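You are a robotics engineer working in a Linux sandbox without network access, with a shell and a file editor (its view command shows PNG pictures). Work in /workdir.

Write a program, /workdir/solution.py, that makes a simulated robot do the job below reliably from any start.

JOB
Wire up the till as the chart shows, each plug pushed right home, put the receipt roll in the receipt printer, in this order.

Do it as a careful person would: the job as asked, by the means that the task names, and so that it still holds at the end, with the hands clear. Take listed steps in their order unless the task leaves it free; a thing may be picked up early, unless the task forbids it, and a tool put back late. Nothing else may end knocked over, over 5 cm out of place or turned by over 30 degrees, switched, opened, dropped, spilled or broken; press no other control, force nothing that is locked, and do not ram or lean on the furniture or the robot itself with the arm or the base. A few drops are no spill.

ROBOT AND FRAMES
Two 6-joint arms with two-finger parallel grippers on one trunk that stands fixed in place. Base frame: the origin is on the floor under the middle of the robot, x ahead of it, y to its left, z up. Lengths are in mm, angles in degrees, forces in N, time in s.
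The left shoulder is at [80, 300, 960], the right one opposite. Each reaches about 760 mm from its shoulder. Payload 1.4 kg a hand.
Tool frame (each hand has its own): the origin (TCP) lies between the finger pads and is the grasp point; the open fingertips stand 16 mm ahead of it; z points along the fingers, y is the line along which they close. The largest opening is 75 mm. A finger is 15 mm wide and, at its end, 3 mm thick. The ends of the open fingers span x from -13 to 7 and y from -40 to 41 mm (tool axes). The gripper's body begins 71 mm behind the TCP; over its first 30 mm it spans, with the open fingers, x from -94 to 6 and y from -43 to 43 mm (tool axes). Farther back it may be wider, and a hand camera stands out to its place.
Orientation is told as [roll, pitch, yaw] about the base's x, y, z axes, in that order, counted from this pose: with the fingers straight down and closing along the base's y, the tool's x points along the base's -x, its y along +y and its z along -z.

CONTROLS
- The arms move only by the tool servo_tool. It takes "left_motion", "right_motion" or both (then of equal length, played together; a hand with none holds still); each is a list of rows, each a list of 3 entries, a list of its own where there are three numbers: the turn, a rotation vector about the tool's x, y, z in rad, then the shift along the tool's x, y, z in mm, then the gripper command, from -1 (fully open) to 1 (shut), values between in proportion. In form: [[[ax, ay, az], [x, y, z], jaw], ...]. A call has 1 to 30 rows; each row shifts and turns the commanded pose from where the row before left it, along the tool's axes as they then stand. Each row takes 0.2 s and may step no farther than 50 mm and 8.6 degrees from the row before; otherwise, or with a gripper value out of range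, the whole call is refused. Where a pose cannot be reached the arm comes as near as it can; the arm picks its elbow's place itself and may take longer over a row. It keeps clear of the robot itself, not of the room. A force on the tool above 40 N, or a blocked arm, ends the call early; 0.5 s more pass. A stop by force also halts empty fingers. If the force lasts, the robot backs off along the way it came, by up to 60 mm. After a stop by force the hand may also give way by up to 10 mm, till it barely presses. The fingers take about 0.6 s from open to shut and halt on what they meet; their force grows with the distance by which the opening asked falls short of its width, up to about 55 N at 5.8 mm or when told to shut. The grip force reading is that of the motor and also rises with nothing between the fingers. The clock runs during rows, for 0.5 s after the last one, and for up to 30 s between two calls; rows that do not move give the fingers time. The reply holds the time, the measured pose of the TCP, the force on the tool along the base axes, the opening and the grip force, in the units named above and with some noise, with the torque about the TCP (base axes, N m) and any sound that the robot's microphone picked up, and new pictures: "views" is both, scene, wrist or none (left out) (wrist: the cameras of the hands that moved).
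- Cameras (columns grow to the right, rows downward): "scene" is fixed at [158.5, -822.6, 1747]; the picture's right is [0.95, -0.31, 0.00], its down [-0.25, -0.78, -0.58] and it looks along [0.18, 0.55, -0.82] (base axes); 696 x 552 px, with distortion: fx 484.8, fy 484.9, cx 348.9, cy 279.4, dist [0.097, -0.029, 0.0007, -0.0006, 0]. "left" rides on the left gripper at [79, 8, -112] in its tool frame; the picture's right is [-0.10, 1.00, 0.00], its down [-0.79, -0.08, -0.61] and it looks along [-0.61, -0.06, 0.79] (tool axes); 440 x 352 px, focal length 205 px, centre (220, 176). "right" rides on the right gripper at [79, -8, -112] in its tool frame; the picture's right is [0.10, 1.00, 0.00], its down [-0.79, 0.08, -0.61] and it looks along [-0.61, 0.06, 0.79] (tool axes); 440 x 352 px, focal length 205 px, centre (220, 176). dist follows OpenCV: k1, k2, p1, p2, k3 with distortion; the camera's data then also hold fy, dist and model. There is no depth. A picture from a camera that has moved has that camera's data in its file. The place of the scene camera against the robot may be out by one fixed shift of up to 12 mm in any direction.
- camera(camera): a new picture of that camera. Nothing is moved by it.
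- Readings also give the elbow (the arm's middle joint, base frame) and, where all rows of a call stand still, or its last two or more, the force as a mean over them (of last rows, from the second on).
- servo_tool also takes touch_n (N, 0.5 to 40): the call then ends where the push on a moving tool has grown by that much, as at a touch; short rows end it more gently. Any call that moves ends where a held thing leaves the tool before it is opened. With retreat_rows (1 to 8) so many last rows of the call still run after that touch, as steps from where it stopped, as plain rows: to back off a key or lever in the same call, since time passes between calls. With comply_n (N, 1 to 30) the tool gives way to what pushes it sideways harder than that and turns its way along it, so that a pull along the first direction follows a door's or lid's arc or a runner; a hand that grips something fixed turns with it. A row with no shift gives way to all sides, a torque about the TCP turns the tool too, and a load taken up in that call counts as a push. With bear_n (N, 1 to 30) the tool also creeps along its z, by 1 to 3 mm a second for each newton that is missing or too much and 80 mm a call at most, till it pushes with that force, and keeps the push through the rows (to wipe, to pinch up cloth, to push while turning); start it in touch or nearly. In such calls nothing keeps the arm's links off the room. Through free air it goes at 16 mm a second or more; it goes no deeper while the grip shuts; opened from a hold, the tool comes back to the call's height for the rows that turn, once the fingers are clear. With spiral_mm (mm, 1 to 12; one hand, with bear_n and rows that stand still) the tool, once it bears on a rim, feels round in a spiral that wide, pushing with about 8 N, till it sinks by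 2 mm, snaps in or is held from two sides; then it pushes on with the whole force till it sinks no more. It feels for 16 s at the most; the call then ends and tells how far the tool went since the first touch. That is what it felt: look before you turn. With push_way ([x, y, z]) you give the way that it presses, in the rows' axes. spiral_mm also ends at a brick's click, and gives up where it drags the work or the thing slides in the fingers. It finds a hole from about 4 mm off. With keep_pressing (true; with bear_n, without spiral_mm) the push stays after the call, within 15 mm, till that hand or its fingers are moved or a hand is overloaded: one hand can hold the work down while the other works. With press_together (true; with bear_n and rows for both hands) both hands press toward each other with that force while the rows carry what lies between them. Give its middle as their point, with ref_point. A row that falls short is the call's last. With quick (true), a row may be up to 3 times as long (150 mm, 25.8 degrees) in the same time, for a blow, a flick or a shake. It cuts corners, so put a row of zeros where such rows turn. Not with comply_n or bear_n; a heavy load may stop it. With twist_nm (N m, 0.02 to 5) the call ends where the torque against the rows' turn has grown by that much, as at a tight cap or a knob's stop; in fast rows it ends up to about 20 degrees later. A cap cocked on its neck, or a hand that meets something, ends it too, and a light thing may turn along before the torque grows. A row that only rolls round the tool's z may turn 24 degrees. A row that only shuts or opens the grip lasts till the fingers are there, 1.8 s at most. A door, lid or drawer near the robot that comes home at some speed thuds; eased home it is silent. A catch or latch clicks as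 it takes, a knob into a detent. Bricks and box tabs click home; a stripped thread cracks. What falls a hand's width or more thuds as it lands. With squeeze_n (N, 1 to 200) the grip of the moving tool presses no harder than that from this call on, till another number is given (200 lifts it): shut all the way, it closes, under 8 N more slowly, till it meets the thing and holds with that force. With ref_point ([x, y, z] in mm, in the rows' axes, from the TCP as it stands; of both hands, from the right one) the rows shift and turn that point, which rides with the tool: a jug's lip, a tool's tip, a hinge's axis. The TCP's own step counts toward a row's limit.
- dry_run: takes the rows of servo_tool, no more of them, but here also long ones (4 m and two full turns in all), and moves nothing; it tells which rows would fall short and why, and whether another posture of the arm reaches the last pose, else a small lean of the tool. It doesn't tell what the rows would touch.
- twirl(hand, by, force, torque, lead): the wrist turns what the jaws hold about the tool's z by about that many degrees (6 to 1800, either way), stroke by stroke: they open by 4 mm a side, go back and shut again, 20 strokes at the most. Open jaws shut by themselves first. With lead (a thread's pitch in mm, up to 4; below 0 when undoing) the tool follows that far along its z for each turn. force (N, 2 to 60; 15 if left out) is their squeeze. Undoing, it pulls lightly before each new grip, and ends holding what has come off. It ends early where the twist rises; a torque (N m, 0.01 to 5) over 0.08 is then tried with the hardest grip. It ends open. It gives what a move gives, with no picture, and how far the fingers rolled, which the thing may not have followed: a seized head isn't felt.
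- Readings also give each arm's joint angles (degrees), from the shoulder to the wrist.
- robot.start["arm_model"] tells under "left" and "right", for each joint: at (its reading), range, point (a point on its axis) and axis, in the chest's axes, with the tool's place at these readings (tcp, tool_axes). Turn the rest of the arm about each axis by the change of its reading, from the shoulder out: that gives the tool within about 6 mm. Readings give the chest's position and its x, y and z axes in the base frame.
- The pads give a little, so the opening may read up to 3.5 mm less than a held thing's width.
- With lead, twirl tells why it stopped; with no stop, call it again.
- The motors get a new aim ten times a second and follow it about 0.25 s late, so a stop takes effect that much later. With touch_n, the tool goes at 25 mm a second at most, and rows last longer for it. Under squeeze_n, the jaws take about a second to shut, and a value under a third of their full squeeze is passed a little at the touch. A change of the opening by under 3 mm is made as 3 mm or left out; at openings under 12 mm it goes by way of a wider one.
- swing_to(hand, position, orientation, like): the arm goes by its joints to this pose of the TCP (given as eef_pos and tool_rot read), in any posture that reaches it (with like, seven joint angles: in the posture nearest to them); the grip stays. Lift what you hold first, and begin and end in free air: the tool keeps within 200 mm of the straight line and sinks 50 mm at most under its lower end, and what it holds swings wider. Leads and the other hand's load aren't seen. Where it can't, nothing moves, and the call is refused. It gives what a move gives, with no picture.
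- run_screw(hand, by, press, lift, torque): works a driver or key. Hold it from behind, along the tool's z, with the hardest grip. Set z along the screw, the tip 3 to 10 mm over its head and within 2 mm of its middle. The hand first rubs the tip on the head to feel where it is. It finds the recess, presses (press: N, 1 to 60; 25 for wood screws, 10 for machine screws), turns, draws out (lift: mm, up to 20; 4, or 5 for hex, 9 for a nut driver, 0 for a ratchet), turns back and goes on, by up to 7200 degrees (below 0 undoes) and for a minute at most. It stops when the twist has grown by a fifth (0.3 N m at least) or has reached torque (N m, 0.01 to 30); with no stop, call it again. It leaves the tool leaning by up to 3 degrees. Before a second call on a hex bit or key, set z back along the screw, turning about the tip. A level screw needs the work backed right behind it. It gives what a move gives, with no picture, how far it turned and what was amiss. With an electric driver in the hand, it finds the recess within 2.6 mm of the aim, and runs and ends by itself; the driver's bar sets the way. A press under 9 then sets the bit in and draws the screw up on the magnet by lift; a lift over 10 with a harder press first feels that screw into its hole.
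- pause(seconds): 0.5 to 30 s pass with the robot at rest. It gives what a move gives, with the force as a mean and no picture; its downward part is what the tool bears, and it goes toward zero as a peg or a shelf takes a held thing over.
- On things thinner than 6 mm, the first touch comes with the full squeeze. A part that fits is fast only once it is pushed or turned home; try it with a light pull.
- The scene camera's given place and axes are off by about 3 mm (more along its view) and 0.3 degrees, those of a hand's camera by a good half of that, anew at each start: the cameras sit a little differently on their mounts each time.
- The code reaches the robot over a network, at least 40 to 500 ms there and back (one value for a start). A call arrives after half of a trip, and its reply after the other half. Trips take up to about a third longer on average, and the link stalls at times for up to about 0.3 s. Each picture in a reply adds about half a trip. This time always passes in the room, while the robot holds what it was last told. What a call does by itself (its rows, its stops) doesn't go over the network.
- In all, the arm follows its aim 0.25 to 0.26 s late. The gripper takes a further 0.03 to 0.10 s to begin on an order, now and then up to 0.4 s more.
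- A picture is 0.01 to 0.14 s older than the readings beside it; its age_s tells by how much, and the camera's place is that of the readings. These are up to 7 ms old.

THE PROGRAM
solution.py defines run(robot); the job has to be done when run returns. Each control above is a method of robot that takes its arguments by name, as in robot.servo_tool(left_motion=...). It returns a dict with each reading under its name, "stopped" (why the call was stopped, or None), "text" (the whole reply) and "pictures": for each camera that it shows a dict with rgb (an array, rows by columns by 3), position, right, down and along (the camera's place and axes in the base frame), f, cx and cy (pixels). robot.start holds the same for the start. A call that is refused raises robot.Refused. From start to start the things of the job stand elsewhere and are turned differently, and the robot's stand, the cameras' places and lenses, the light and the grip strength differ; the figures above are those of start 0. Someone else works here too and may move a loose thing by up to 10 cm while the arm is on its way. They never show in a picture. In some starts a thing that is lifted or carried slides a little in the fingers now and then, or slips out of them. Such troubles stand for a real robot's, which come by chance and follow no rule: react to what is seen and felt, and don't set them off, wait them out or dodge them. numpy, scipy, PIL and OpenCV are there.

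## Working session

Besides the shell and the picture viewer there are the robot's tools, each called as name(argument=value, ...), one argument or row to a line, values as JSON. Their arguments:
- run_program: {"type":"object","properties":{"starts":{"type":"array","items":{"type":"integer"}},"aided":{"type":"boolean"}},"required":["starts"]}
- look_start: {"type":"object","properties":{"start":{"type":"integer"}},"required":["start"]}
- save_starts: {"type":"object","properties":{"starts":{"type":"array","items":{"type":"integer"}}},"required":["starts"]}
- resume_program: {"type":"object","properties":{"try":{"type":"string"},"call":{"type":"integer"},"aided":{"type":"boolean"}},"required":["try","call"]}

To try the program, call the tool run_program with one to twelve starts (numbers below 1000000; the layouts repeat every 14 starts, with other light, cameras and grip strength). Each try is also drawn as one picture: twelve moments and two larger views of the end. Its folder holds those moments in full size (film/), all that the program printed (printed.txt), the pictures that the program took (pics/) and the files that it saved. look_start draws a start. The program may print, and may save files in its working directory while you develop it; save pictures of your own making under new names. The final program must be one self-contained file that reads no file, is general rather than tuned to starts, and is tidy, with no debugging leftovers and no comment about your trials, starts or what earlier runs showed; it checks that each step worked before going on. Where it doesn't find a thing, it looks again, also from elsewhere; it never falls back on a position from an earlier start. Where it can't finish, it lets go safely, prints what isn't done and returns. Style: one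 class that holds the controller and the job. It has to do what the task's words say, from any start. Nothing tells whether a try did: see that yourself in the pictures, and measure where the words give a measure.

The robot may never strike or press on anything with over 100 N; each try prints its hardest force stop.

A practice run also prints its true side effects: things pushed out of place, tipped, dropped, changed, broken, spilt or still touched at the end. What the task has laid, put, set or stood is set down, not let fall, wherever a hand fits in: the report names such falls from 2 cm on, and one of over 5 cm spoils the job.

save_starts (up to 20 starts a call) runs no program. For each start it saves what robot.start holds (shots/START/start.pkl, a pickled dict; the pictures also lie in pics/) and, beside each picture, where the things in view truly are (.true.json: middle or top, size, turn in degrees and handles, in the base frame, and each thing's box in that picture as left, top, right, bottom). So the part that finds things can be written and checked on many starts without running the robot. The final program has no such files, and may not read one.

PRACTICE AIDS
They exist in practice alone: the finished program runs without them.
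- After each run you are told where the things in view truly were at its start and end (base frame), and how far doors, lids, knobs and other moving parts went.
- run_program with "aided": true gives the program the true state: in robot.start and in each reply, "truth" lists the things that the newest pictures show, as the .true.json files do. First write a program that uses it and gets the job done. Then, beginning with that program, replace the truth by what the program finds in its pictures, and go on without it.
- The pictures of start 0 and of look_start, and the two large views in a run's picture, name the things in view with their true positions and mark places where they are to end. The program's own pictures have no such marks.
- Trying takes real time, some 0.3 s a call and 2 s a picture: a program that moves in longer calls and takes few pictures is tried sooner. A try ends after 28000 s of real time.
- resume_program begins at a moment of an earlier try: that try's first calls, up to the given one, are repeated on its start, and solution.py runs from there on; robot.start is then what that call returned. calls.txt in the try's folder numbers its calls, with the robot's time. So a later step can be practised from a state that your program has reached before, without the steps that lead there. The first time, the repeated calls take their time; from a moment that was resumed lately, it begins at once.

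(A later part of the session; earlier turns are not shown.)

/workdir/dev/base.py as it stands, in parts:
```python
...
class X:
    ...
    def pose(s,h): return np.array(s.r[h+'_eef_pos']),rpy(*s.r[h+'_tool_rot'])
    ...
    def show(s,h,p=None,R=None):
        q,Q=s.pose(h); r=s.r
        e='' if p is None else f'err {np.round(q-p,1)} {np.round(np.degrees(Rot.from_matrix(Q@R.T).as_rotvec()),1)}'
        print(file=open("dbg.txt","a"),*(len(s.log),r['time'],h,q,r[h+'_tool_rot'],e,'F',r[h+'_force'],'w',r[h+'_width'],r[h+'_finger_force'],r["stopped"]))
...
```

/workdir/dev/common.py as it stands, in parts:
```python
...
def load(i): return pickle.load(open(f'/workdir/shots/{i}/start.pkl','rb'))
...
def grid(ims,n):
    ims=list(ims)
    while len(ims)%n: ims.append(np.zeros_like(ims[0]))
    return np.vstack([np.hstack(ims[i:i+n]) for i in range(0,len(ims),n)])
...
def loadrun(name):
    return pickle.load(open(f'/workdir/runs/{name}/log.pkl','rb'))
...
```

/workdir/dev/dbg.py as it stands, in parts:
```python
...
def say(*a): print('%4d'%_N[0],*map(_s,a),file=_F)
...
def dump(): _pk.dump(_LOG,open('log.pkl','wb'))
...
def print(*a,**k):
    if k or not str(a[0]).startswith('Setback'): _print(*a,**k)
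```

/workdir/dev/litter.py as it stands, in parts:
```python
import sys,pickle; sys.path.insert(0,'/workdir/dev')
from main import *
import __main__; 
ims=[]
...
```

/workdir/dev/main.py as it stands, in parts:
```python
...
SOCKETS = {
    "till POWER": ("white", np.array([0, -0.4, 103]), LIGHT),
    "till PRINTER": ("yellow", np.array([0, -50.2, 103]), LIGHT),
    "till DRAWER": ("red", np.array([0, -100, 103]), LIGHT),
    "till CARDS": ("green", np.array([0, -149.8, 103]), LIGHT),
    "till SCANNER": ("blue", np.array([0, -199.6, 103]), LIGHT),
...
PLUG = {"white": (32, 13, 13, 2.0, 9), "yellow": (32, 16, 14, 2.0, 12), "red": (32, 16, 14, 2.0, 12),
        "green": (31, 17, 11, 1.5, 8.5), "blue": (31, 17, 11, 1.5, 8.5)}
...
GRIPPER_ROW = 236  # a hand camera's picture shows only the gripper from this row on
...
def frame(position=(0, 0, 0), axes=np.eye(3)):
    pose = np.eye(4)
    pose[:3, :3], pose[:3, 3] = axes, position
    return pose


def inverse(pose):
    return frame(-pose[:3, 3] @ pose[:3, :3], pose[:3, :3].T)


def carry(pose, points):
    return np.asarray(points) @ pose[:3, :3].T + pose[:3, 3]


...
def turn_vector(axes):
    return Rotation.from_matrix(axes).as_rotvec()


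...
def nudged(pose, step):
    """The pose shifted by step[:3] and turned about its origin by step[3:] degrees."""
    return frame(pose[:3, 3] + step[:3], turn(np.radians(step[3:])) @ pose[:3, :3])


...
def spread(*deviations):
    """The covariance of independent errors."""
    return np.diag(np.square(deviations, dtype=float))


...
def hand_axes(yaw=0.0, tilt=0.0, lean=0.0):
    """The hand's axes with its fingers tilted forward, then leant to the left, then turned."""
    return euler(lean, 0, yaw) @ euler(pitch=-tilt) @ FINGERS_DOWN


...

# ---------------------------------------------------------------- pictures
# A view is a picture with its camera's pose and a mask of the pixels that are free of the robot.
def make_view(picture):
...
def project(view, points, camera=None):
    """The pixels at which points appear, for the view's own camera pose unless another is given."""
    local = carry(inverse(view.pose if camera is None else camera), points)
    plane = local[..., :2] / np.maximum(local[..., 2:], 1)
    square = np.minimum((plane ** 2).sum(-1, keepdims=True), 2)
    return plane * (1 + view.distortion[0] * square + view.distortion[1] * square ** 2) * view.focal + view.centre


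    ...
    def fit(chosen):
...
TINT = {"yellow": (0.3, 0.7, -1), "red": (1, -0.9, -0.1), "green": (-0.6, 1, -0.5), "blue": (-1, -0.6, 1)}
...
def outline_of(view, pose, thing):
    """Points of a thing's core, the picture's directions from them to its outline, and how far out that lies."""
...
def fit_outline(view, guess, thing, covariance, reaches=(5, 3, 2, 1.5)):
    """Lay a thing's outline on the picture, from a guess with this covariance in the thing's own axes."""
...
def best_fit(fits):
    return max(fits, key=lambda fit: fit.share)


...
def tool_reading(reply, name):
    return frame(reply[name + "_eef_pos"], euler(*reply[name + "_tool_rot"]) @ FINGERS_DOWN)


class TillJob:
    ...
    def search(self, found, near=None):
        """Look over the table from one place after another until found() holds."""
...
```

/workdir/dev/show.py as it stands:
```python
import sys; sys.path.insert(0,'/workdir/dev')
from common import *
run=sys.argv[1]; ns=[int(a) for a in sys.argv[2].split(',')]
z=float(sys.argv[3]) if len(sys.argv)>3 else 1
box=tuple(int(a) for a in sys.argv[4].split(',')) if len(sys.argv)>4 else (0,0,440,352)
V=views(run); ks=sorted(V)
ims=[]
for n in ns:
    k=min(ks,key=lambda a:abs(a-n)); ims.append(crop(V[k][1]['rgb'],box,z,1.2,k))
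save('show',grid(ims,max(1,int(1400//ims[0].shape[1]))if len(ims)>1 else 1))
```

View /workdir/pics/show.png

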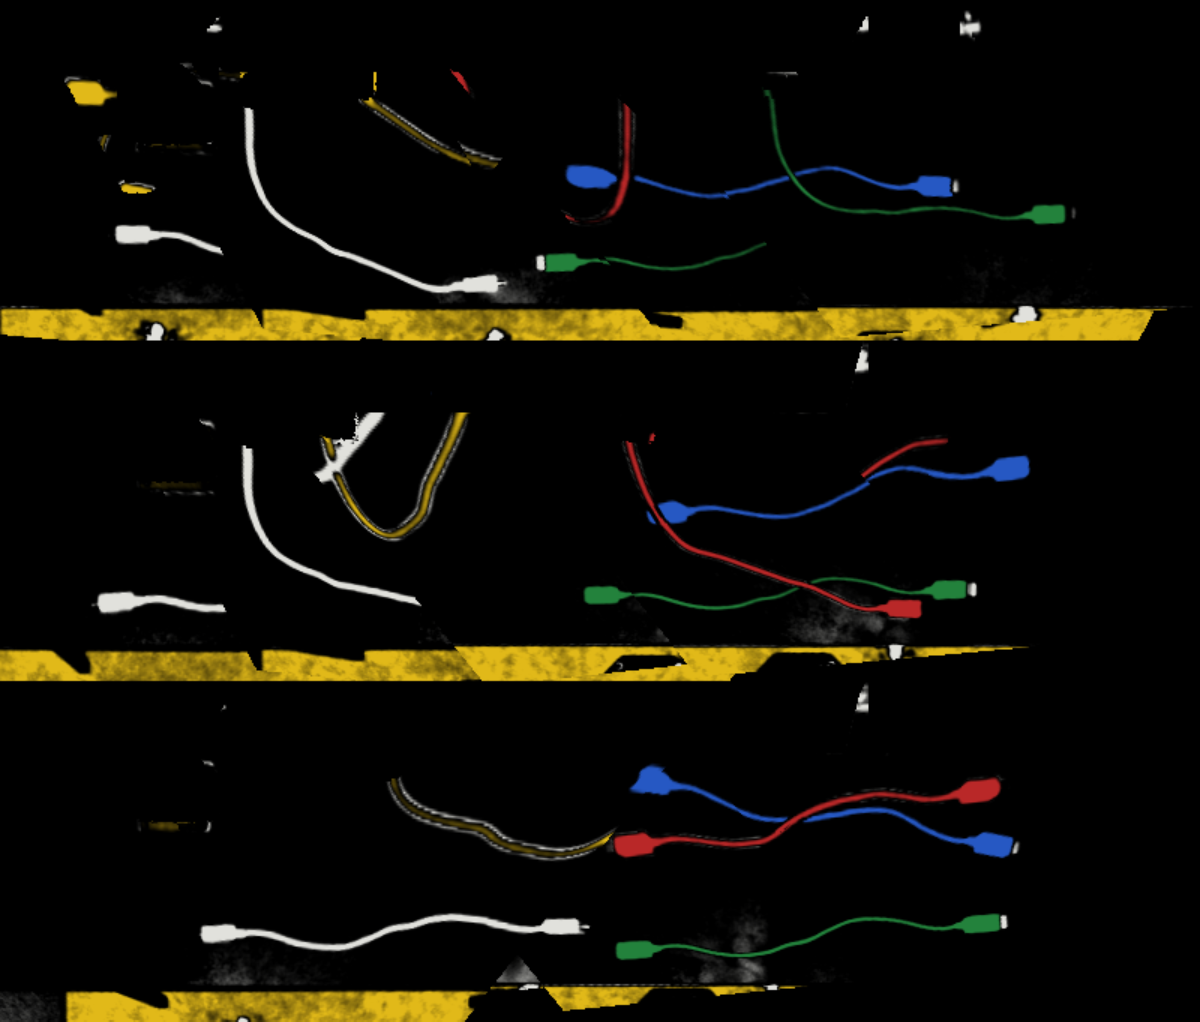

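```bash
cd /workdir; cat dev/common.py | head -40; cat dev/shares.py; python dev/shares.py 021 | cut -c1-200 | head -90
```

```text
import cv2, numpy as np, pickle, json
from scipy.spatial.transform import Rotation as Rot
def load(i): return pickle.load(open(f'/workdir/shots/{i}/start.pkl','rb'))
def proj(p,P):
    P=np.asarray(P,float); d=P-p['position']
    z=d@p['along']; x=d@p['right']/z; y=d@p['down']/z
    if 'dist' in p:
        k1,k2,p1,p2,k3=p['dist'][:5]; r=x*x+y*y; g=1+k1*r+k2*r*r+k3*r**3
        x,y=x*g+2*p1*x*y+p2*(r+2*x*x), y*g+p1*(r+2*y*y)+2*p2*x*y
    return np.stack([p['cx']+p['f']*x,p['cy']+p.get('fy',p['f'])*y],-1)
def ortho(p,z,xr=(200,900),yr=(-750,700),s=1.0):
    X,Y=np.meshgrid(np.arange(xr[1],xr[0],-s),np.arange(yr[1],yr[0],-s),indexing='ij')
    uv=proj(p,np.stack([X,Y,np.full_like(X,z)],-1).astype(float)).astype(np.float32)
    return cv2.remap(p['rgb'],uv[...,0],uv[...,1],cv2.INTER_CUBIC)
def save(n,im): cv2.imwrite(f'/workdir/pics/{n}.png',np.ascontiguousarray(im[...,::-1]) if im.ndim==3 else im)
def grid(ims,n):
    ims=list(ims)
    while len(ims)%n: ims.append(np.zeros_like(ims[0]))
    return np.vstack([np.hstack(ims[i:i+n]) for i in range(0,len(ims),n)])
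def truth(i):
    T={}
    for c in ['scene','left','right']:
        for t in json.load(open(f'/workdir/shots/{i}/pics/000_{c}.true.json'))['things']: T[(t['name'],tuple(t['centre']))]=t
    return list(T.values())
def station(i):
    "pose of frame with roll at (-50,+325)"
    t=[t for t in truth(i%14) if t['name']=='receipt roll'][0]
    R=Rot.from_euler('z',t['yaw'],degrees=True).as_matrix()
    return np.array([*t['centre'][:2],740.])-R@[-50,325,0],R
def sortho(p,st,z,xr=(-300,450),yr=(-650,500),s=1.0):
    X,Y=np.meshgrid(np.arange(xr[1],xr[0],-s),np.arange(yr[1],yr[0],-s),indexing='ij')
    uv=proj(p,np.stack([X,Y,np.full_like(X,z)],-1).astype(float)@st[1].T+st[0]).astype(np.float32)
    return cv2.remap(p['rgb'],uv[...,0],uv[...,1],cv2.INTER_CUBIC)
def face(p,st,x=0,yr=(-430,290),zr=(-10,150),s=0.5):
    Z,Y=np.meshgrid(np.arange(zr[1],zr[0],-s),np.arange(yr[1],yr[0],-s),indexing='ij')
    uv=proj(p,np.stack([np.full_like(Y,x),Y,Z],-1).astype(float)@st[1].T+st[0]).astype(np.float32)
    return cv2.remap(p['rgb'],uv[...,0],uv[...,1],cv2.INTER_CUBIC)
def loadrun(name):
    return pickle.load(open(f'/workdir/runs/{name}/log.pkl','rb'))
def true_station(i):
import sys,re,glob,numpy as np,collections
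H=collections.defaultdict(list)
for f in sorted(sum((glob.glob(f'/workdir/runs/{p}*/dbg.txt') for p in sys.argv[1:]),[])):
    seq=[]
    for l in open(f):
        m=re.search(r'prior \[(.*?)\]',l)
        if m: prior=np.array(m[1].split(),float); seq=[]
        m=re.search(r'held ([0-9.]+) \[(.*?)\]',l)
        if m: seq.append('%d'%(100*float(m[1]))+('(%d)'%d if abs(d:=float(m[2].split()[4])-prior[4])>4.5 else ''))
        m=re.search(r' (HOME|MISSED) (.*)',l)
        if m and seq: H[m[2]].append(' '.join(seq)+(' M' if m[1]=='MISSED' else '')); seq=[]
for k in sorted(H): print('%-16s'%k,' | '.join(H[k][:12]))
card reader      85 91 98 | 96 93 100 | 96 98 100 | 98 92 98 | 93 89 100 | 91 93 100 | 83 84 94
cash drawer      96(-5) 93(-5) 96(-5) | 86 85 85 | 85 83 85 | 96(-4) 91(-4) 89(-4) M | 82(6) 84(6) 82(6) | 87 85 79 | 87 87 87 | 88 83 81 | 85 91 90
power supply     87 95 84 | 85 72 82 | 88 98 83 | 77 84 84 | 86 95 95 | 87 97 97 M | 90 90 90 M | 93 90 95 M | 90 95 95 M | 90 90 95 M | 88 90 90 M | 88 89 89
receipt printer  92 96 96 | 96 96 96 | 91 87 96 | 96 90 92 | 94 100 100 | 92 96 96 M | 98 96 96 | 92 96 96 | 89 91 96
scanner          84 60 89 | 89 84 91 | 84 87 93 | 93 91 89 | 73 75 98 | 79 77 88 | 85(-11) 81(-11) 81(-11) M | 78(-10) 79(-10) 79(-10) M | 83(-13) 79(-13) 74(-13) M | 71 71 71 | 89 81 89
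till CARDS       81 91 96 | 94 96 91 | 88 96 98 | 86 82 86 M | 80(6) 79(6) 85(6) M | 72(7) 72(7) 81(7) M | 82(12) 80(12) 85(12) M | 81(14) 85(14) 76(14) M | 77(14) 52(14) 79(14) M | 91 94 100 | 95 93 
till DRAWER      94 98 98 | 98 98 98 | 98 98 98 | 98 98 98 | 89 92 98 | 98 96 91 | 91 81 98 | 96 98 94
till POWER       92 78 65 | 82 55 45 | 68 54 62 | 63 61 61 | 66 55 55 M | 85 70 68 | 85 79 61 | 72 77 62
till PRINTER     90 90 90 | 98 98 98 | 98 100 96 | 75 78 87 | 94 98 98 | 96 96 96 M | 96 96 94 M | 96 96 96 | 92 96 96 | 96 98 98 | 62 63 60 M | 71 55 67
till SCANNER     64(-7) 87 79 | 81 89 82 M | 85 79 80 | 74(-7) 87(-7) 88(-7) M | 82 83 85 M | 85 79 87 M | 85 79 85 | 55(-12) 92(-5) 82(-5) | 71 77 61 | 67(-6) 93 80 | 65 67 73 | 75(-6) 92(-6) 75(-6) 
```

```bash
cd /workdir; cat > dev/held.py <<'E'
"held.py run:n,n ... : crops round the held plug with the fitted (magenta) and prior (cyan) outlines"
import sys; sys.path.insert(0,'/workdir/dev')
from main import *
from common import loadrun,grid
ims=[]
for a in sys.argv[1:]:
    run,ns=a.split(':'); L={k['n']:(k,r) for nm,k,r in loadrun(run) if nm=='view'}
    for n in map(int,ns.split(',')):
        k,r=L[n]; v=make_view(r['pictures'][k['arm']]); v.pose=np.eye(4); kind,fit,prior=k['held']
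        c=project(v,fit[:3,3]).astype(int); Z=5; R=36
        im=cv2.resize(np.clip(v.image[c[1]-R:c[1]+R,c[0]-R:c[0]+R]*1.3,0,255).astype(np.uint8),None,fx=Z,fy=Z,interpolation=cv2.INTER_CUBIC)
        for pose,col in((prior,(0,255,255)),(fit,(255,0,255))):
            p,o,rad=outline_of(v,pose,kind); P=carry(pose,p); px=project(v,P)+o*(rad*v.focal[0]/P[:,2])[:,None]
            for q in (px-c+R+.5)*Z: cv2.circle(im,tuple(q.astype(int)),1,col,-1)
        cv2.putText(im,'%s %d'%(run[-3:],n),(3,15),0,.5,(255,255,0)); ims.append(im)
cv2.imwrite('pics/show.png',grid(ims,4)[...,::-1])
E
for s in 140 141 142 143 144 145 152 153; do awk '/prior/{p=$0} /held/{split($0,a,"held"); l[++n]=$1 a[2]} /MISSED/{print FILENAME, $0; print "   ",p; print "   ",l[n-2]; print "   ", al} /aligned/{al=$0}' runs/021_start$s/dbg.txt | cut -c1-130| sed 's/runs.021_start//; s/.dbg.txt//' | paste - - - - | tr -s ' \t' ' ' | cut -c1-230; done | grep -v -E "^145.*power|^144 (3[6-9]|4).. MISSED till CARDS"
```

```text
141 319 MISSED till SCANNER 307 picked w 15.70 prior [6.3 0.0 -10.3 -0.0 -3.7 0.0] 309 0.81 [6.0 0.6 -9.0 -0.0 -7.9 -0.1] 316 aligned [3.5 0.0 -0.7]
142 929 MISSED till SCANNER 919 picked w 15.60 prior [6.1 -0.0 -11.1 0.0 -3.7 0.0] 921 0.74 [5.8 -1.0 -10.0 0.1 -11.0 -0.4] 926 aligned [4.6 -0.6 -0.1]
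142 944 MISSED till SCANNER 919 picked w 15.60 prior [6.1 -0.0 -11.1 0.0 -3.7 0.0] 932 0.82 [2.8 -1.7 -10.0 0.1 -7.1 -0.4] 941 aligned [1.1 1.4 -0.3]
142 955 MISSED till SCANNER 919 picked w 15.60 prior [6.1 -0.0 -11.1 0.0 -3.7 0.0] 947 0.85 [2.5 -2.0 -10.3 -0.0 -5.0 -0.4] 952 aligned [0.4 0.7 0.5]
143 261 MISSED cash drawer 241 picked w 15.20 prior [8.9 0.0 -8.7 0.0 1.7 -0.0] 247 0.96 [9.2 0.7 -7.3 -0.0 -3.2 0.2] 253 aligned [2.8 -0.8 0.6]
144 95 MISSED till PRINTER 84 picked w 15.10 prior [8.2 0.0 -8.0 0.0 -4.2 0.0] 86 0.96 [8.0 0.9 -8.2 0.1 -3.9 0.0] 92 aligned [1.3 -0.3 -0.8]
144 108 MISSED till PRINTER 84 picked w 15.10 prior [8.2 0.0 -8.0 0.0 -4.2 0.0] 98 0.96 [7.1 1.0 -8.0 0.1 -4.7 -0.0] 105 aligned [0.3 -1.1 0.8]
144 175 MISSED till POWER 163 picked w 12.00 prior [6.3 0.0 -10.2 0.0 -3.5 -0.0] 165 0.66 [5.8 0.2 -10.1 0.0 -3.0 0.4] 172 aligned [5.7 0.4 0.8]
144 344 MISSED till CARDS 330 picked w 15.50 prior [4.5 -0.0 -17.5 0.0 -4.1 -0.0] 332 0.86 [4.3 -0.6 -16.5 -0.1 -2.9 -0.2] 341 aligned [0.7 -1.1 -1.3]
144 361 MISSED till CARDS 330 picked w 15.50 prior [4.5 -0.0 -17.5 0.0 -4.1 -0.0] 347 0.80 [4.4 -0.4 -16.8 -0.2 2.1 -0.1] 358 aligned [2.4 -0.8 2.6]
144 377 MISSED till CARDS 330 picked w 15.50 prior [4.5 -0.0 -17.5 0.0 -4.1 -0.0] 364 0.72 [2.5 -0.6 -16.7 -0.1 3.8 -0.1] 374 aligned [-0.8 0.4 1.0]
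144 393 MISSED till CARDS 330 picked w 15.50 prior [4.5 -0.0 -17.5 0.0 -4.1 -0.0] 380 0.82 [3.4 -0.4 -18.0 -0.1 7.9 0.0] 390 aligned [0.2 -1.6 -1.6]
145 45 MISSED receipt printer 30 picked w 15.00 prior [6.4 0.0 -9.6 0.0 -3.9 0.0] 37 0.92 [5.9 -0.1 -10.0 0.1 -4.8 0.3] 42 aligned [2.6 -0.9 1.2]
152 262 MISSED scanner 242 picked w 15.80 prior [11.7 -0.0 -9.1 -0.0 -4.1 -0.0] 247 0.85 [11.4 0.7 -10.2 -0.1 -15.2 0.1] 254 aligned [-10.6 1.0 -0.4]
152 274 MISSED scanner 242 picked w 15.80 prior [11.7 -0.0 -9.1 -0.0 -4.1 -0.0] 264 0.78 [11.3 0.6 -8.7 -0.1 -14.9 0.0] 271 aligned [-8.5 0.4 -0.0]
152 289 MISSED scanner 242 picked w 15.80 prior [11.7 -0.0 -9.1 -0.0 -4.1 -0.0] 276 0.83 [16.2 1.1 -11.4 -0.0 -17.8 0.1] 287 aligned [-8.6 1.8 3.4]
153 92 MISSED till PRINTER 77 picked w 15.10 prior [10.4 0.0 -6.8 -0.0 -4.1 -0.0] 80 0.62 [10.6 -0.9 -3.7 -0.0 -1.4 -0.2] 91 aligned [-12.6 -0.8 -2.4]
153 317 MISSED till SCANNER 305 picked w 15.80 prior [5.8 -0.0 -10.8 -0.0 -3.7 0.0] 307 0.75 [5.3 0.2 -9.1 0.1 -10.2 -0.3] 314 aligned [1.5 1.1 0.8]
153 328 MISSED till SCANNER 305 picked w 15.80 prior [5.8 -0.0 -10.8 -0.0 -3.7 0.0] 320 0.84 [4.2 -0.0 -9.4 0.0 -7.2 -0.4] 325 aligned [0.2 0.9 -0.3]
```

```bash
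cd /workdir; python dev/held.py 021_start141:309,312 021_start142:921,932 021_start153:307,310,320,80 021_start152:247,264 021_start143:247 021_start144:86
```

```text
Traceback (most recent call last):
  File "/workdir/dev/held.py", line 9, in <module>
    k,r=L[n]; v=make_view(r['pictures'][k['arm']]); v.pose=np.eye(4); kind,fit,prior=k['held']
        ~^^^
KeyError: 310
```

View /workdir/pics/show.png

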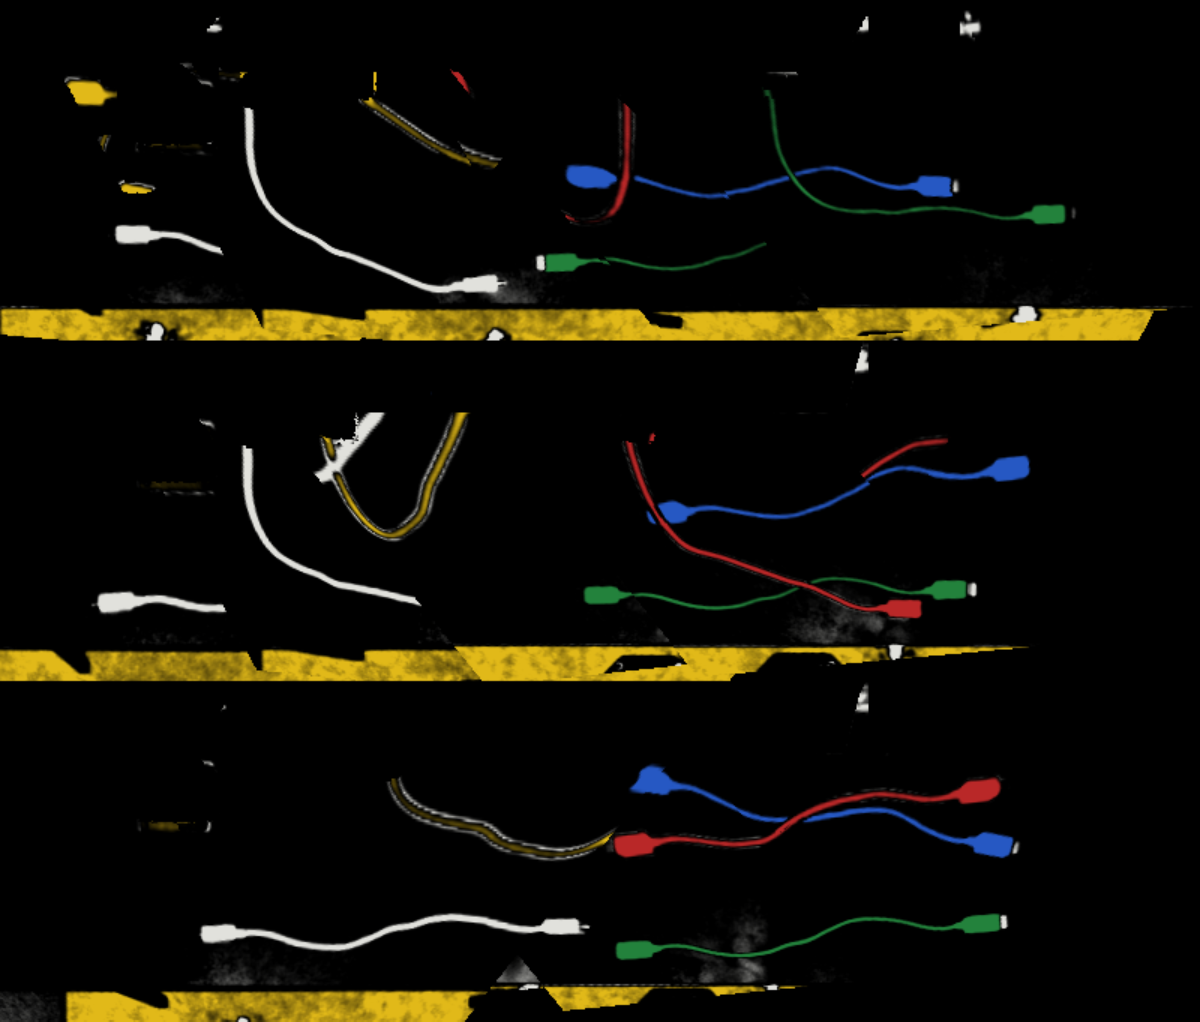

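```bash
cd /workdir; sed -i 's/k,r=L\[n\]; v=/n=min(m for m in L if m>=n); k,r=L[n]; v=/' dev/held.py; python dev/held.py 021_start141:309,311 021_start142:921,932 021_start153:307,310,320,80 021_start152:247,264 021_start143:247 021_start144:86
```

```text
(no output)
```

View /workdir/pics/show.png

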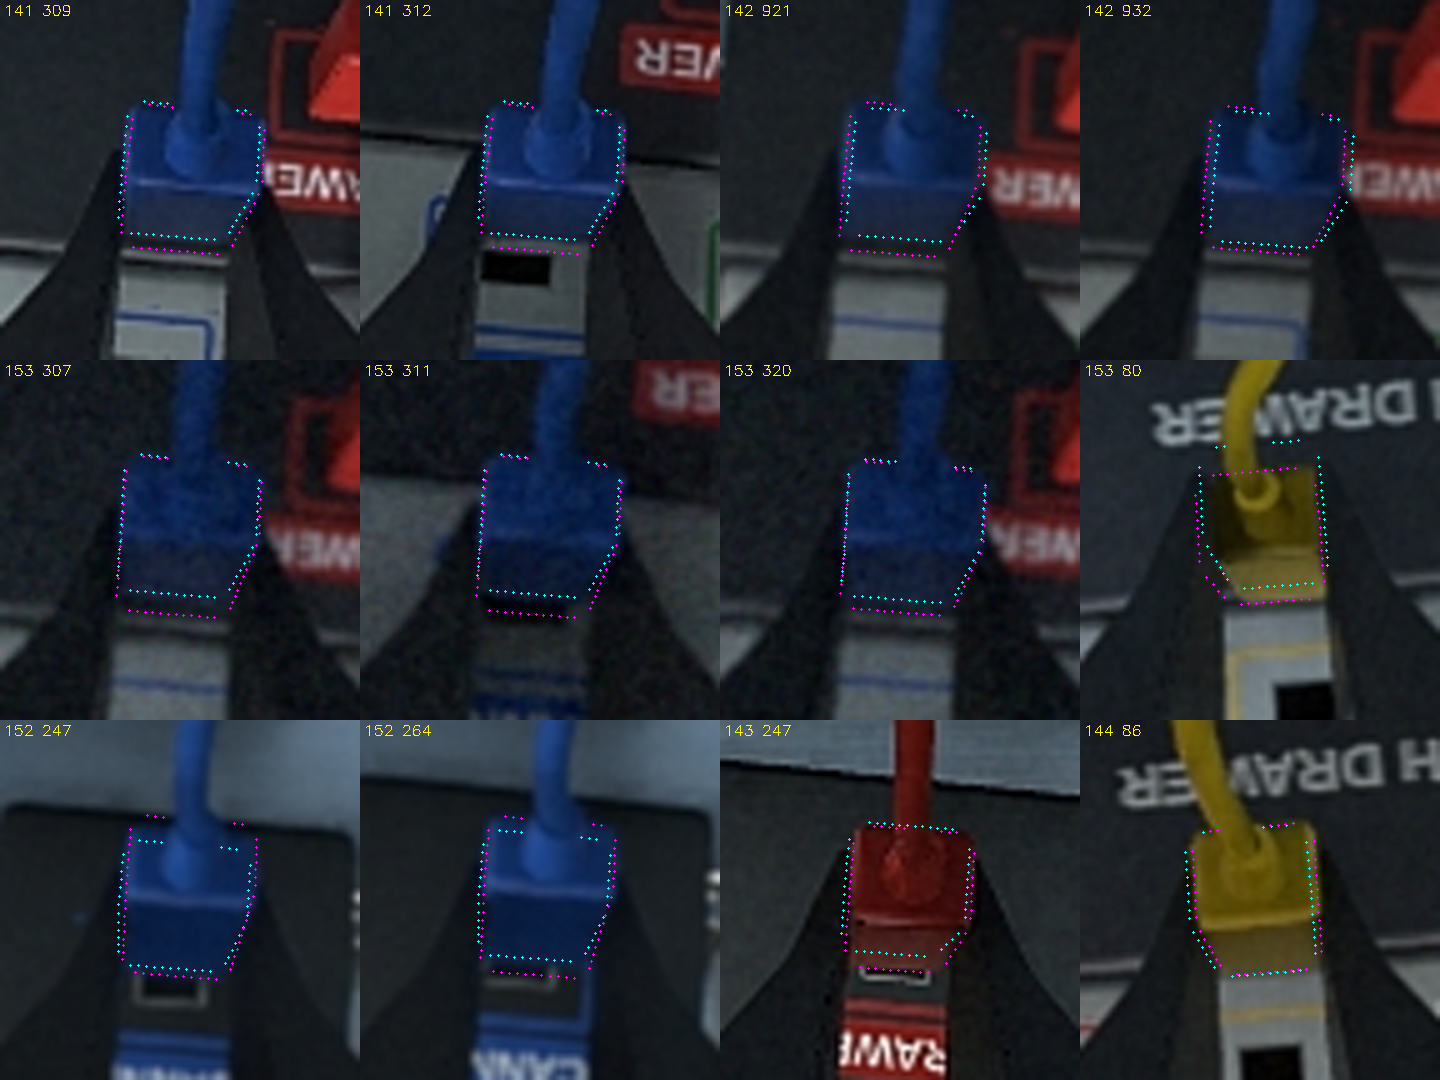

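```bash
cd /workdir; cat > dev/sightset.py <<'E'
"collect the held-plug views of first attempts"
import sys,glob,re,pickle; sys.path.insert(0,'/workdir/dev')
from main import *
from common import loadrun
S=[]
for run in sorted(glob.glob('runs/01[67]_*')+glob.glob('runs/02[1-9]_*')):
    L={k['n']:(k,r) for nm,k,r in loadrun(run[5:]) if nm=='view'}; seq=[]; first=False
    for l in open(run+'/dbg.txt'):
        if 'picked w' in l: seq=[]; first=True
        if ' held ' in l: seq.append(int(l.split()[0]))
        m=re.search(r' (HOME|MISSED) (.*)',l)
        if m and len(seq)==3 and first:
            vs=[]
            for n in seq:
                k,r=L[n]; vs.append(dict(pic=r['pictures'][k['arm']],**{a:k[a] for a in('pose','hand','mount','held','table','n','arm','width')}))
            S.append(dict(run=run[5:],socket=m[2],ok=m[1]=='HOME',views=vs))
        if m: seq=[]; first=False
pickle.dump(S,open('dev/sights.pkl','wb')); print(len(S),sum(s['ok'] for s in S))
E
python dev/sightset.py
cat > dev/sightb.py <<'E'
import sys,pickle,collections; sys.path.insert(0,'/workdir/dev')
import main
from main import *
S=pickle.load(open('dev/sights.pkl','rb'))
def fits(s):
    out=[]
    for k in s['views']:
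        v=make_view(k['pic']); v.pose,v.table=k['pose'],k['table']; v.free[GRIPPER_ROW:]=0; v.head_on=True
        kind,_,g=k['held']; th=SimpleNamespace(kind=kind,gripped=g,share=-1,in_camera=g)
        f=best_fit(fit_outline(v,v.pose@nudged(g,[0,sh,0,0,0,0]),kind,spread(1,3,3,.5,PS,.5),(6,3,2,1.5)) for sh in(0,-3,3))
        d=inverse(v.pose@g)@f.pose; l,_,_,_,n=PLUG[kind]
        out.append([*carry(d,(l/2+n,0,0))[1:],np.degrees(turn_vector(d[:3,:3]))[1],f.share])
    return np.array(out)
PS=5
def report(sel):
    H=collections.defaultdict(list)
    for s in S:
        if sel(s): H[s['socket']].append((s,fits(s)))
    for so,v in H.items():
        F=np.array([f for _,f in v]); z=F[:,:,1]
        print('%-16s n%d'%(so,len(v)),'z mean',z.mean(0).round(1),'sd',z.std(0).round(1),'dev from median',np.sqrt(((z-np.median(z,1)[:,None])**2).mean(0)).round(2),'pitch',F[:,:,2].mean(0).round(1),F[:,:,2].std(0).round(1),'share',F[:,:,3].mean(0).round(2))
    return H
if __name__=='__main__':
    report(lambda s:True)
    for t in ((-.6,-.4,1),(-.8,-.35,1),(-1,0,1)):
        TINT['blue']=t; print(t); report(lambda s:SOCKETS[s['socket']][0]=='blue')
E
OMP_NUM_THREADS=1 python dev/sightb.py
```

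```text
204 176
receipt printer  n23 z mean [0.5 0.5 0.3] sd [1. 1. 1.] dev from median [0.27 0.15 0.23] pitch [-0.8 -0.8 -0.7] [1.2 1.2 1.2] share [0.93 0.94 0.95]
till PRINTER     n22 z mean [-0.3  0.7  0.5] sd [2.5 1.  1.3] dev from median [2.81 0.4  0.85] pitch [ 1.3 -0.1  0.1] [3.8 1.4 1.8] share [0.92 0.93 0.91]
power supply     n20 z mean [0.3 0.3 0.3] sd [1.8 1.7 1.7] dev from median [0.36 0.24 0.21] pitch [ 0.2 -0.2 -0.4] [1.8 1.1 1.3] share [0.87 0.86 0.85]
till POWER       n18 z mean [-0.4  0.2  0.3] sd [1.2 1.2 1.3] dev from median [0.73 0.78 2.04] pitch [0.9 0.3 0.2] [1.4 1.7 1.1] share [0.65 0.65 0.55]
cash drawer      n21 z mean [0.8 0.8 1.3] sd [1.  1.1 2.8] dev from median [0.29 0.19 2.99] pitch [-0.5 -0.6 -1.5] [1.7 1.9 4.3] share [0.87 0.87 0.86]
till DRAWER      n20 z mean [0.6 0.8 0.5] sd [0.9 1.1 1. ] dev from median [0.31 0.29 0.25] pitch [ 0.  -0.3  0.1] [1.3 1.2 1.3] share [0.94 0.93 0.96]
card reader      n19 z mean [-0.1  0.9  0. ] sd [0.7 0.7 0.5] dev from median [0.24 0.99 0.2 ] pitch [ 0.4 -1.1  0.2] [0.9 0.9 0.7] share [0.93 0.91 0.96]
till CARDS       n20 z mean [-0.1  0.8  0.9] sd [3.1 0.9 1.2] dev from median [3.57 0.54 0.62] pitch [-1.  -0.7 -0.9] [4.4 1.2 1.5] share [0.89 0.91 0.94]
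scanner          n21 z mean [1.1 1.6 0.6] sd [1.2 1.2 0.9] dev from median [1.02 1.25 0.42] pitch [-2.  -2.2 -0.9] [3.3 2.  1.5] share [0.82 0.8  0.88]
till SCANNER     n20 z mean [1.7 1.8 1.8] sd [3.6 2.1 1.5] dev from median [3.02 2.63 1.03] pitch [-2.4 -2.6 -2.4] [5.6 3.5 2.5] share [0.71 0.78 0.78]
(-0.6, -0.4, 1)
scanner          n21 z mean [0.7 0.9 0.9] sd [0.9 0.8 0.8] dev from median [0.28 0.1  0.11] pitch [-0.6 -1.  -1. ] [1.7 1.6 1.6] share [0.95 0.97 0.96]
till SCANNER     n20 z mean [0.5 0.8 0.8] sd [0.8 0.8 1.2] dev from median [0.38 0.73 1.05] pitch [-0.2 -0.9 -0.9] [1.2 1.4 1.8] share [0.94 0.96 0.98]
(-0.8, -0.35, 1)
scanner          n21 z mean [0.7 0.9 0.7] sd [0.9 0.8 0.8] dev from median [0.39 0.17 0.22] pitch [-0.6 -1.  -0.8] [1.8 1.5 1.5] share [0.96 0.96 0.95]
till SCANNER     n20 z mean [0.5 0.8 1.1] sd [0.8 0.8 1.2] dev from median [0.59 0.73 1.03] pitch [-0.3 -0.9 -1.3] [1.1 1.4 1.8] share [0.93 0.96 0.96]
(-1, 0, 1)
scanner          n21 z mean [0.7 0.8 0.8] sd [0.9 0.8 0.8] dev from median [0.27 0.09 0.12] pitch [-0.5 -0.9 -0.9] [1.7 1.6 1.6] share [0.96 0.97 0.96]
till SCANNER     n20 z mean [0.5 0.9 0.8] sd [0.9 0.8 1.2] dev from median [0.35 0.73 1.15] pitch [-0.3 -0.9 -0.8] [1.3 1.5 1.8] share [0.93 0.96 0.97]
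```

```bash
cd /workdir; cat src/c_marks.py; awk '$1>=144 && $1<=175' runs/021_start145/dbg.txt | cut -c1-200 | head -30; python dev/show.py 021_start145 160,163,165
```

```text
# ---------------------------------------------------------------- the camera's pose from the sockets' marks


def draw_mark(name, y, z, blur):
    """The look of a socket with its painted frame and label at these places on its face."""
    colour, _, shade = SOCKETS[name]

    def patch(width, height, up=0.0):
        return ((ndtr((y + width / 2) / blur[0]) - ndtr((y - width / 2) / blur[0]))
                * (ndtr((z - up + height / 2) / blur[1]) - ndtr((z - up - height / 2) / blur[1])))[..., None]

    ink = (25, 25, 25) if colour in ("white", "yellow") else (230, 230, 230)
    face, paint, ink, rim, hole = (np.array([shade, PAINT[colour], ink, (105,) * 3, (22,) * 3]) / 255) ** 2.2
    width, height = HOLE[colour]
    light = (face + (patch(30.85, 23.75) - patch(28.35, 21.25) + patch(45.75, 11.95, 20.5)) * (paint - face)
             + patch(41, 7, 20.5) * 0.3 * (ink - paint)
             + patch(width + 1.5, height + 1.5) * (rim - face) + patch(width, height) * (hole - rim))
    return np.maximum(light, 1e-4) ** (1 / 2.2)


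def footprint(view, camera, place):
    """How far a pixel reaches along y and z on the devices' faces at this place."""
    if carry(inverse(camera), place)[2] < 50 or camera[0, 3] > -30:
        return np.full(2, np.inf)
    pixels = project(view, place + np.array([(0, 0, 0), (0, 1, 0), (0, 0, 1)]), camera)
    return np.linalg.norm(np.linalg.pinv((pixels[1:] - pixels[0]).T), axis=1)


def spot_mark(view, name, reach):
    """The pixel of a socket, sought within reach mm of where it should be, or None."""
    place = SOCKETS[name][1]
    size = footprint(view, view.pose, place)
    if size.max() > 3.5:
        return None
    points = lattice([0], np.r_[-24 - reach:25 + reach], np.r_[-15 - reach:29 + reach])[0]
    pixels = project(view, place + points)
    free = (sample(view.free, pixels) > 0.99).astype(np.float32)
    if free.mean() < 0.15:
        return None
    inner = points[reach:-reach, reach:-reach]
    mark = blurred(draw_mark(name, inner[..., 1], inner[..., 2], 0.8 * size), 1.2)
    image, ones = blurred(sample(view.image, pixels), 1.2) / 255, np.ones(mark.shape[:2], np.float32)

    def total(a, b):
        return cv2.matchTemplate(a * free, np.ascontiguousarray(b), cv2.TM_CCORR)

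    count = np.maximum(total(1, ones), 1)
    both = seen = drawn = 0
    for a, b in zip(cv2.split(image), cv2.split(mark)):
        sum_a, sum_b = total(a, ones), total(1, b)
        both += total(a, b) - sum_a * sum_b / count
        seen += total(a * a, ones) - sum_a ** 2 / count
        drawn += total(1, b * b) - sum_b ** 2 / count
    score = both / np.sqrt(np.maximum(seen * drawn, 1e-3)) * (count > 0.6 * ones.size)
    i, j = np.unravel_index(score.argmax(), score.shape)
    if score[i, j] < 0.7 or min(i, j) == 0 or max(i, j) == 2 * reach:
        return None
    return project(view, place + [0, i - reach, j - reach])


def pose_from_spots(view, spots, prior, trust):
    """The camera pose that puts most of the spotted sockets on their pixels, and how many those are."""
    places, pixels = np.array([SOCKETS[name][1] for name in spots]), np.array(list(spots.values()))

    def fit(chosen):
        camera = prior
        for _ in range(3):
            now = project(view, places[chosen], camera).ravel()
            slope = np.transpose([project(view, places[chosen], nudged(camera, e / 100)).ravel() - now
                                  for e in np.eye(6)]) * 100
            pull = slope.T @ (pixels[chosen].ravel() - now) - trust @ difference(camera, prior)
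            camera = nudged(camera, np.linalg.solve(slope.T @ slope + trust, pull))
        step = difference(camera, prior)
        miss = np.linalg.norm(project(view, places, camera) - pixels, axis=1)
        return np.minimum(miss ** 2, 25).sum() + step @ trust @ step, camera, np.flatnonzero(miss < 5)

    pairs = [[i, j] for i in range(len(places)) for j in range(max(0, i - 2), i + 1)]
    agreeing = min(map(fit, pairs), key=lambda result: result[0])[2]
    return (fit(agreeing)[1] if len(agreeing) else prior), len(agreeing)


def compare_mark(view, image, name, blur):
    """Normal equations for the camera step that lays a drawn mark on the picture, or None if it is not seen."""
    place, (eye, axes) = SOCKETS[name][1], (view.pose[:3, 3], view.pose[:3, :3])
    size = footprint(view, view.pose, place)
    if size.max() > 3:
        return None
    corners = project(view, place + lattice([0], [-25, 25], [-15, 29]).reshape(-1, 3))
    low, high = (np.clip(c, 0, image.shape[1::-1]).astype(int) for c in (corners.min(0), corners.max(0) + 2))
    rows, columns = (index.ravel() for index in np.mgrid[low[1]:high[1], low[0]:high[0]])
    rays = np.c_[(np.c_[columns, rows] - view.centre) / view.focal, np.ones(len(rows))] @ axes.T
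    rays *= -eye[0] / np.maximum(rays[:, :1], 1e-6)
    _, y, z = (eye + rays - place).T
    used = (abs(y) < np.where(z < 12, 19, 24.5)) & (z > -14.5) & (z < 28.5) & (view.free[rows, columns] > 0)
    if used.sum() * size.prod() < 180:
        return None
    rays, y, z, seen = rays[used], y[used], z[used], image[rows[used], columns[used]]
    mark, along_y, along_z = (draw_mark(name, y + a, z + b, size * blur) for a, b in ((0, 0), (0.05, 0), (0, 0.05)))
    plain = (abs(y) > 21) | (abs(z - 20.5) > 4.5)
    weight = start = np.where(plain, 1, 0.05)
    for _ in range(3):
        error, gain = np.empty_like(mark), np.empty(3)
        for c in range(3):
            terms = np.c_[mark[:, c], np.ones(len(y)), mark[:, c] * y / 25, mark[:, c] * z / 25]
            normal = (terms.T * weight) @ terms + np.diag([1e-9, 0.002, 1e-9, 1e-9]) * len(y)
            lighting = np.linalg.solve(normal, (terms.T * weight) @ seen[:, c])
            error[:, c], gain[c] = seen[:, c] - terms @ lighting, lighting[0]
        length = np.linalg.norm(error, axis=1)
        scale = max(2.5 * np.median(length[plain]), 6)
        weight = start / (1 + (length / scale) ** 2) ** 2
    contrast = weight @ ((seen - np.average(seen, 0, weight)) ** 2).sum(1)
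    label = (abs(y) < 22) & (abs(z - 20.5) < 5.5)
    miscoloured = blur < 1 and label.sum() > 5 and np.ptp(np.median(error[label], 0)) > 0.16 * gain.mean()
    if miscoloured or weight @ length ** 2 > 0.5 * contrast or gain.min() <= 0:
        return None
    slide = np.eye(3)[1:] - rays[:, 1:, None] / rays[:, :1, None] * np.eye(3)[0]
    slide = np.concatenate([slide, np.radians(np.cross(rays[:, None], slide))], 2)
    slope = (np.stack([along_y - mark, along_z - mark], 2) / 0.05 * gain[:, None] @ slide).reshape(-1, 6)
    weighted = slope.T * np.repeat(weight, 3) / (2 * scale) ** 2
    return weighted @ slope, weighted @ error.ravel()


def track(view, covariance):
    """Correct view.pose by the sockets in sight; gives how many they are, the pose measured and its covariance."""
    prior, trust = view.pose, np.linalg.inv(covariance)
    deviations = np.sqrt(np.diag(covariance))
    doubt = deviations[:3].max() + 4.5 * deviations[3:].max()
    for reach in ([110] if doubt > 12 else []) + ([14] if doubt > 1.2 else []):
        spots = {name: pixel for name in SOCKETS if (pixel := spot_mark(view, name, reach)) is not None}
        if spots:
            view.pose, _ = pose_from_spots(view, spots, prior, trust)
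    for blur in (2, 1.2, 0.8, 0.8):
        image = blurred(view.image, np.sqrt(blur ** 2 - 0.63))
        marks = [mark for name in SOCKETS if (mark := compare_mark(view, image, name, blur)) is not None]
        if not marks:
            break
        normal, pull = (sum(parts) for parts in zip(*marks))
        noise = np.linalg.inv(normal + 1e-3 * np.diag(np.diag(trust)))
        measured = nudged(view.pose, noise @ pull)
        view.pose = nudged(view.pose, np.linalg.solve(normal + trust, pull - trust @ difference(view.pose, prior)))
    step = difference(view.pose, prior)
    if len(marks) < (4 if doubt > 12 else 2 if doubt > 5 else 1) or step @ trust @ step > 100:
        view.pose = prior
        return 0, None, None
    return len(marks), measured, noise + spread(0.1, 0.1, 0.1, 0.03, 0.03, 0.03)


 144   look l marks 0 [-199.0 276.8 163.2 0.4 0.8 -0.0] corr [-0.1 -0.1 0.0]
 144   table w(-183 281 6 / 91)1.0 r(-40 -480 7 / -82)0.7? r(-94 -135 7 / 98)0.7? g(-199 -135 6 / 94)0.7? b(-30 -152 6 / 80)0.7? b(-94 -495 6 / -102)0.7? g(-173 -483 6 / -85)0.6? w(-176 -58 6 / -87)0.
 144 WORK power supply : r white (-183 281 6 / 91) (t43 l0 k-12 r22 s-3 u0)
 148   look r marks 0 [-186.1 254.0 85.1 -0.5 -42.8 79.6] corr [-0.1 -0.1 -0.1]
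 152   look r marks 0 [-180.1 281.3 40.3 -0.4 -43.0 79.2] corr [-0.1 -0.0 -0.2]
 154   picked w 11.90 prior [5.7 0.0 -10.5 -0.0 -3.7 -0.0]
 154 LAY (-175 6 6 / -90) [400, 0, -20, 45]
 159   look r marks 0 [-72.1 234.7 41.3 -0.4 -42.9 0.8] corr [-0.0 -0.1 -0.1] held 0.87 [5.3 0.3 -9.6 -0.1 -6.1 0.0]
 162   look r marks 0 [-44.5 233.1 31.8 -0.3 -40.4 0.4] corr [0.1 0.0 0.1] held 0.97 [5.3 0.3 -9.6 -0.1 -6.1 0.0]
 165   look r marks 0 [-32.6 236.5 43.8 0.4 -41.1 -0.2] corr [0.1 -0.1 -0.1] held 0.97 [5.3 0.3 -9.6 -0.1 -6.1 0.0]
 168   aligned [7.7 -0.7 1.4]
 169   press 8 [7.7 -0.4 0.9]
 170   press 15 [8.0 -0.4 0.7]
 171   press 21 [8.2 -0.3 0.4]
 171 MISSED power supply
 172   press -2 [-2.2 -0.7 -11.0]
 173   press -5 [-9.9 -0.5 -16.4]
 175   look r marks 0 [-70.0 230.7 27.5 -1.3 -42.3 0.5] corr [-0.1 0.1 0.1] held 0.90 [0.1 0.1 -9.2 -0.1 -2.8 0.0]
```

View /workdir/pics/show.png

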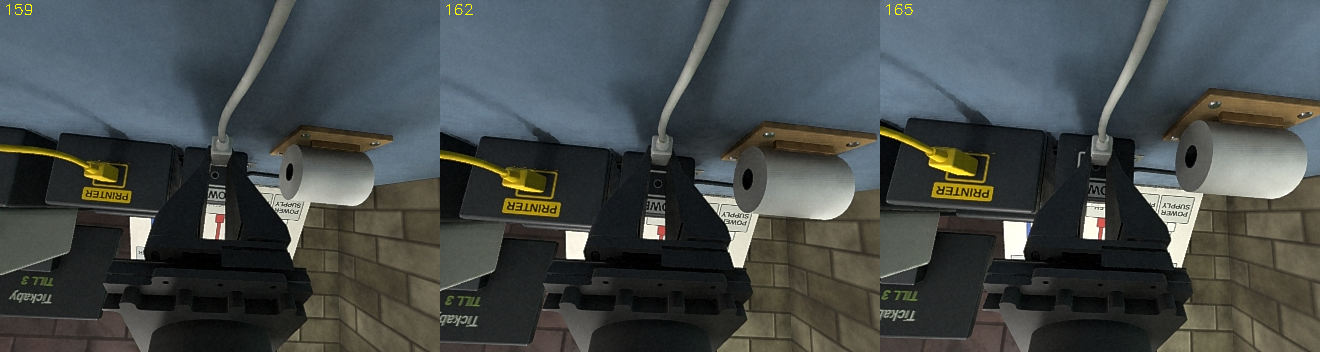

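```bash
cd /workdir; cat build.sh; cat > dev/trunk.py <<'E'
def experiment(j):
    out=[]
    for arm in j.arms[:1]:
        here=tool_reading(j.reply,arm.name)
        for y,z,tilt,yaw in product((-100,0,80,160,240,320),(760,850,1100),(20,45,70),(-40,0,40)):
            if z==1100 and tilt<45 or z<1000 and tilt>45: continue
            poses=[frame((x,y,z),hand_axes(yaw,tilt)) for x in np.r_[500:200:-10]]
            rows=[]; p=here
            for q in poses:
                m=inverse(p)@q; p=q; rows.append([turn_vector(m[:3,:3]).tolist(),m[:3,3].tolist(),-1])
            r=j.robot._r.dry_run(**{arm.name+'_motion':rows})
            out.append((arm.name,poses,r['text']))
    _pk.dump(out,open('trunk.pkl','wb')); say(out[3][2][:1500])
E
./build.sh trunk.py
```

```text
#!/bin/bash
# build.sh [extra dev file]: src/*.py -> dev/main.py ; solution.py = main + dbg + extra ; "final" = main only
cd /workdir; cat src/*.py > dev/main.py
if [ "$1" = final ]; then cp dev/main.py solution.py; else cat dev/main.py dev/dbg.py dev/$1 > solution.py; fi
python -m py_compile solution.py
```

run_program(
  starts=[0],
  aided=true,
)

```text
start 0: the program ran to its end; ended at 37 s after 108 calls; force stops 0; side effects: none; picture: runs/022_start0/film.png
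truly, at the start (base frame, mm): white lead middle [470.0, 142.0, 744.0]; white plug middle [459.0, -31.0, 746.0], turned 177.0 degrees; white plug middle [472.0, 316.0, 747.0], turned 1.0 degrees; yellow lead middle [490.0, 69.0, 745.0]; yellow plug middle [512.0, -102.0, 747.0], turned -178.0 degrees; yellow plug middle [442.0, 237.0, 748.0], turned 21.0 degrees; red lead middle [463.0, -346.0, 743.0]; red plug middle [449.0, -171.0, 747.0], turned 4.0 degrees; red plug middle [476.0, -521.0, 747.0], turned -176.0 degrees; green lead middle [369.0, -476.0, 743.0]; green plug middle [369.0, -302.0, 745.0], turned 0.0 degrees; green plug middle [369.0, -649.0, 745.0], turned 180.0 degrees; blue lead middle [521.0, -382.0, 743.0]; blue plug middle [521.0, -208.0, 745.0], turned 0.0 degrees; blue plug middle [521.0, -555.0, 745.0], turned 180.0 degrees; receipt roll middle [500.0, 225.0, 769.0], turned 0.0 degrees
truly, at the end (base frame, mm): white lead middle [470.0, 142.0, 744.0]; white plug middle [459.0, -31.0, 746.0], turned 177.0 degrees; white plug middle [472.0, 316.0, 747.0], turned 1.0 degrees; yellow lead middle [490.0, 69.0, 745.0]; yellow plug middle [512.0, -102.0, 747.0], turned -178.0 degrees; yellow plug middle [442.0, 237.0, 748.0], turned 21.0 degrees; red lead middle [463.0, -346.0, 743.0]; red plug middle [449.0, -171.0, 747.0], turned 4.0 degrees; red plug middle [476.0, -521.0, 747.0], turned -176.0 degrees; green lead middle [369.0, -476.0, 743.0]; green plug middle [369.0, -302.0, 745.0], turned 0.0 degrees; green plug middle [369.0, -649.0, 745.0], turned 180.0 degrees; blue lead middle [521.0, -382.0, 743.0]; blue plug middle [521.0, -208.0, 745.0], turned 0.0 degrees; blue plug middle [521.0, -555.0, 745.0], turned 180.0 degrees; receipt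 roll middle [500.0, 225.0, 769.0], turned 0.0 degrees
```

```bash
cd /workdir; cut -c1-900 runs/022_start0/dbg.txt | head; python - <<'E'
import pickle,re
o=pickle.load(open('runs/022_start0/trunk.pkl','rb'))
print(len(o)); print(o[40][2][:900])
E
```

```text
   0 left hand would fall short: row 23, 24, 25, 26, 27, 28, 29, 30 (row 23: the arm would meet the robot's body; short by 6.0 mm and 0.0 degrees; no clear posture reaches the last pose from here)
   0 END 0.00 real 20 cpu 1 {}
108
left hand would fall short: row 20, 21, 22, 23, 24, 25, 26, 27, 28, 29, 30 (row 20: the arm would meet the robot's body; short by 12.0 mm and 0.0 degrees; no clear posture reaches the last pose from here)
```

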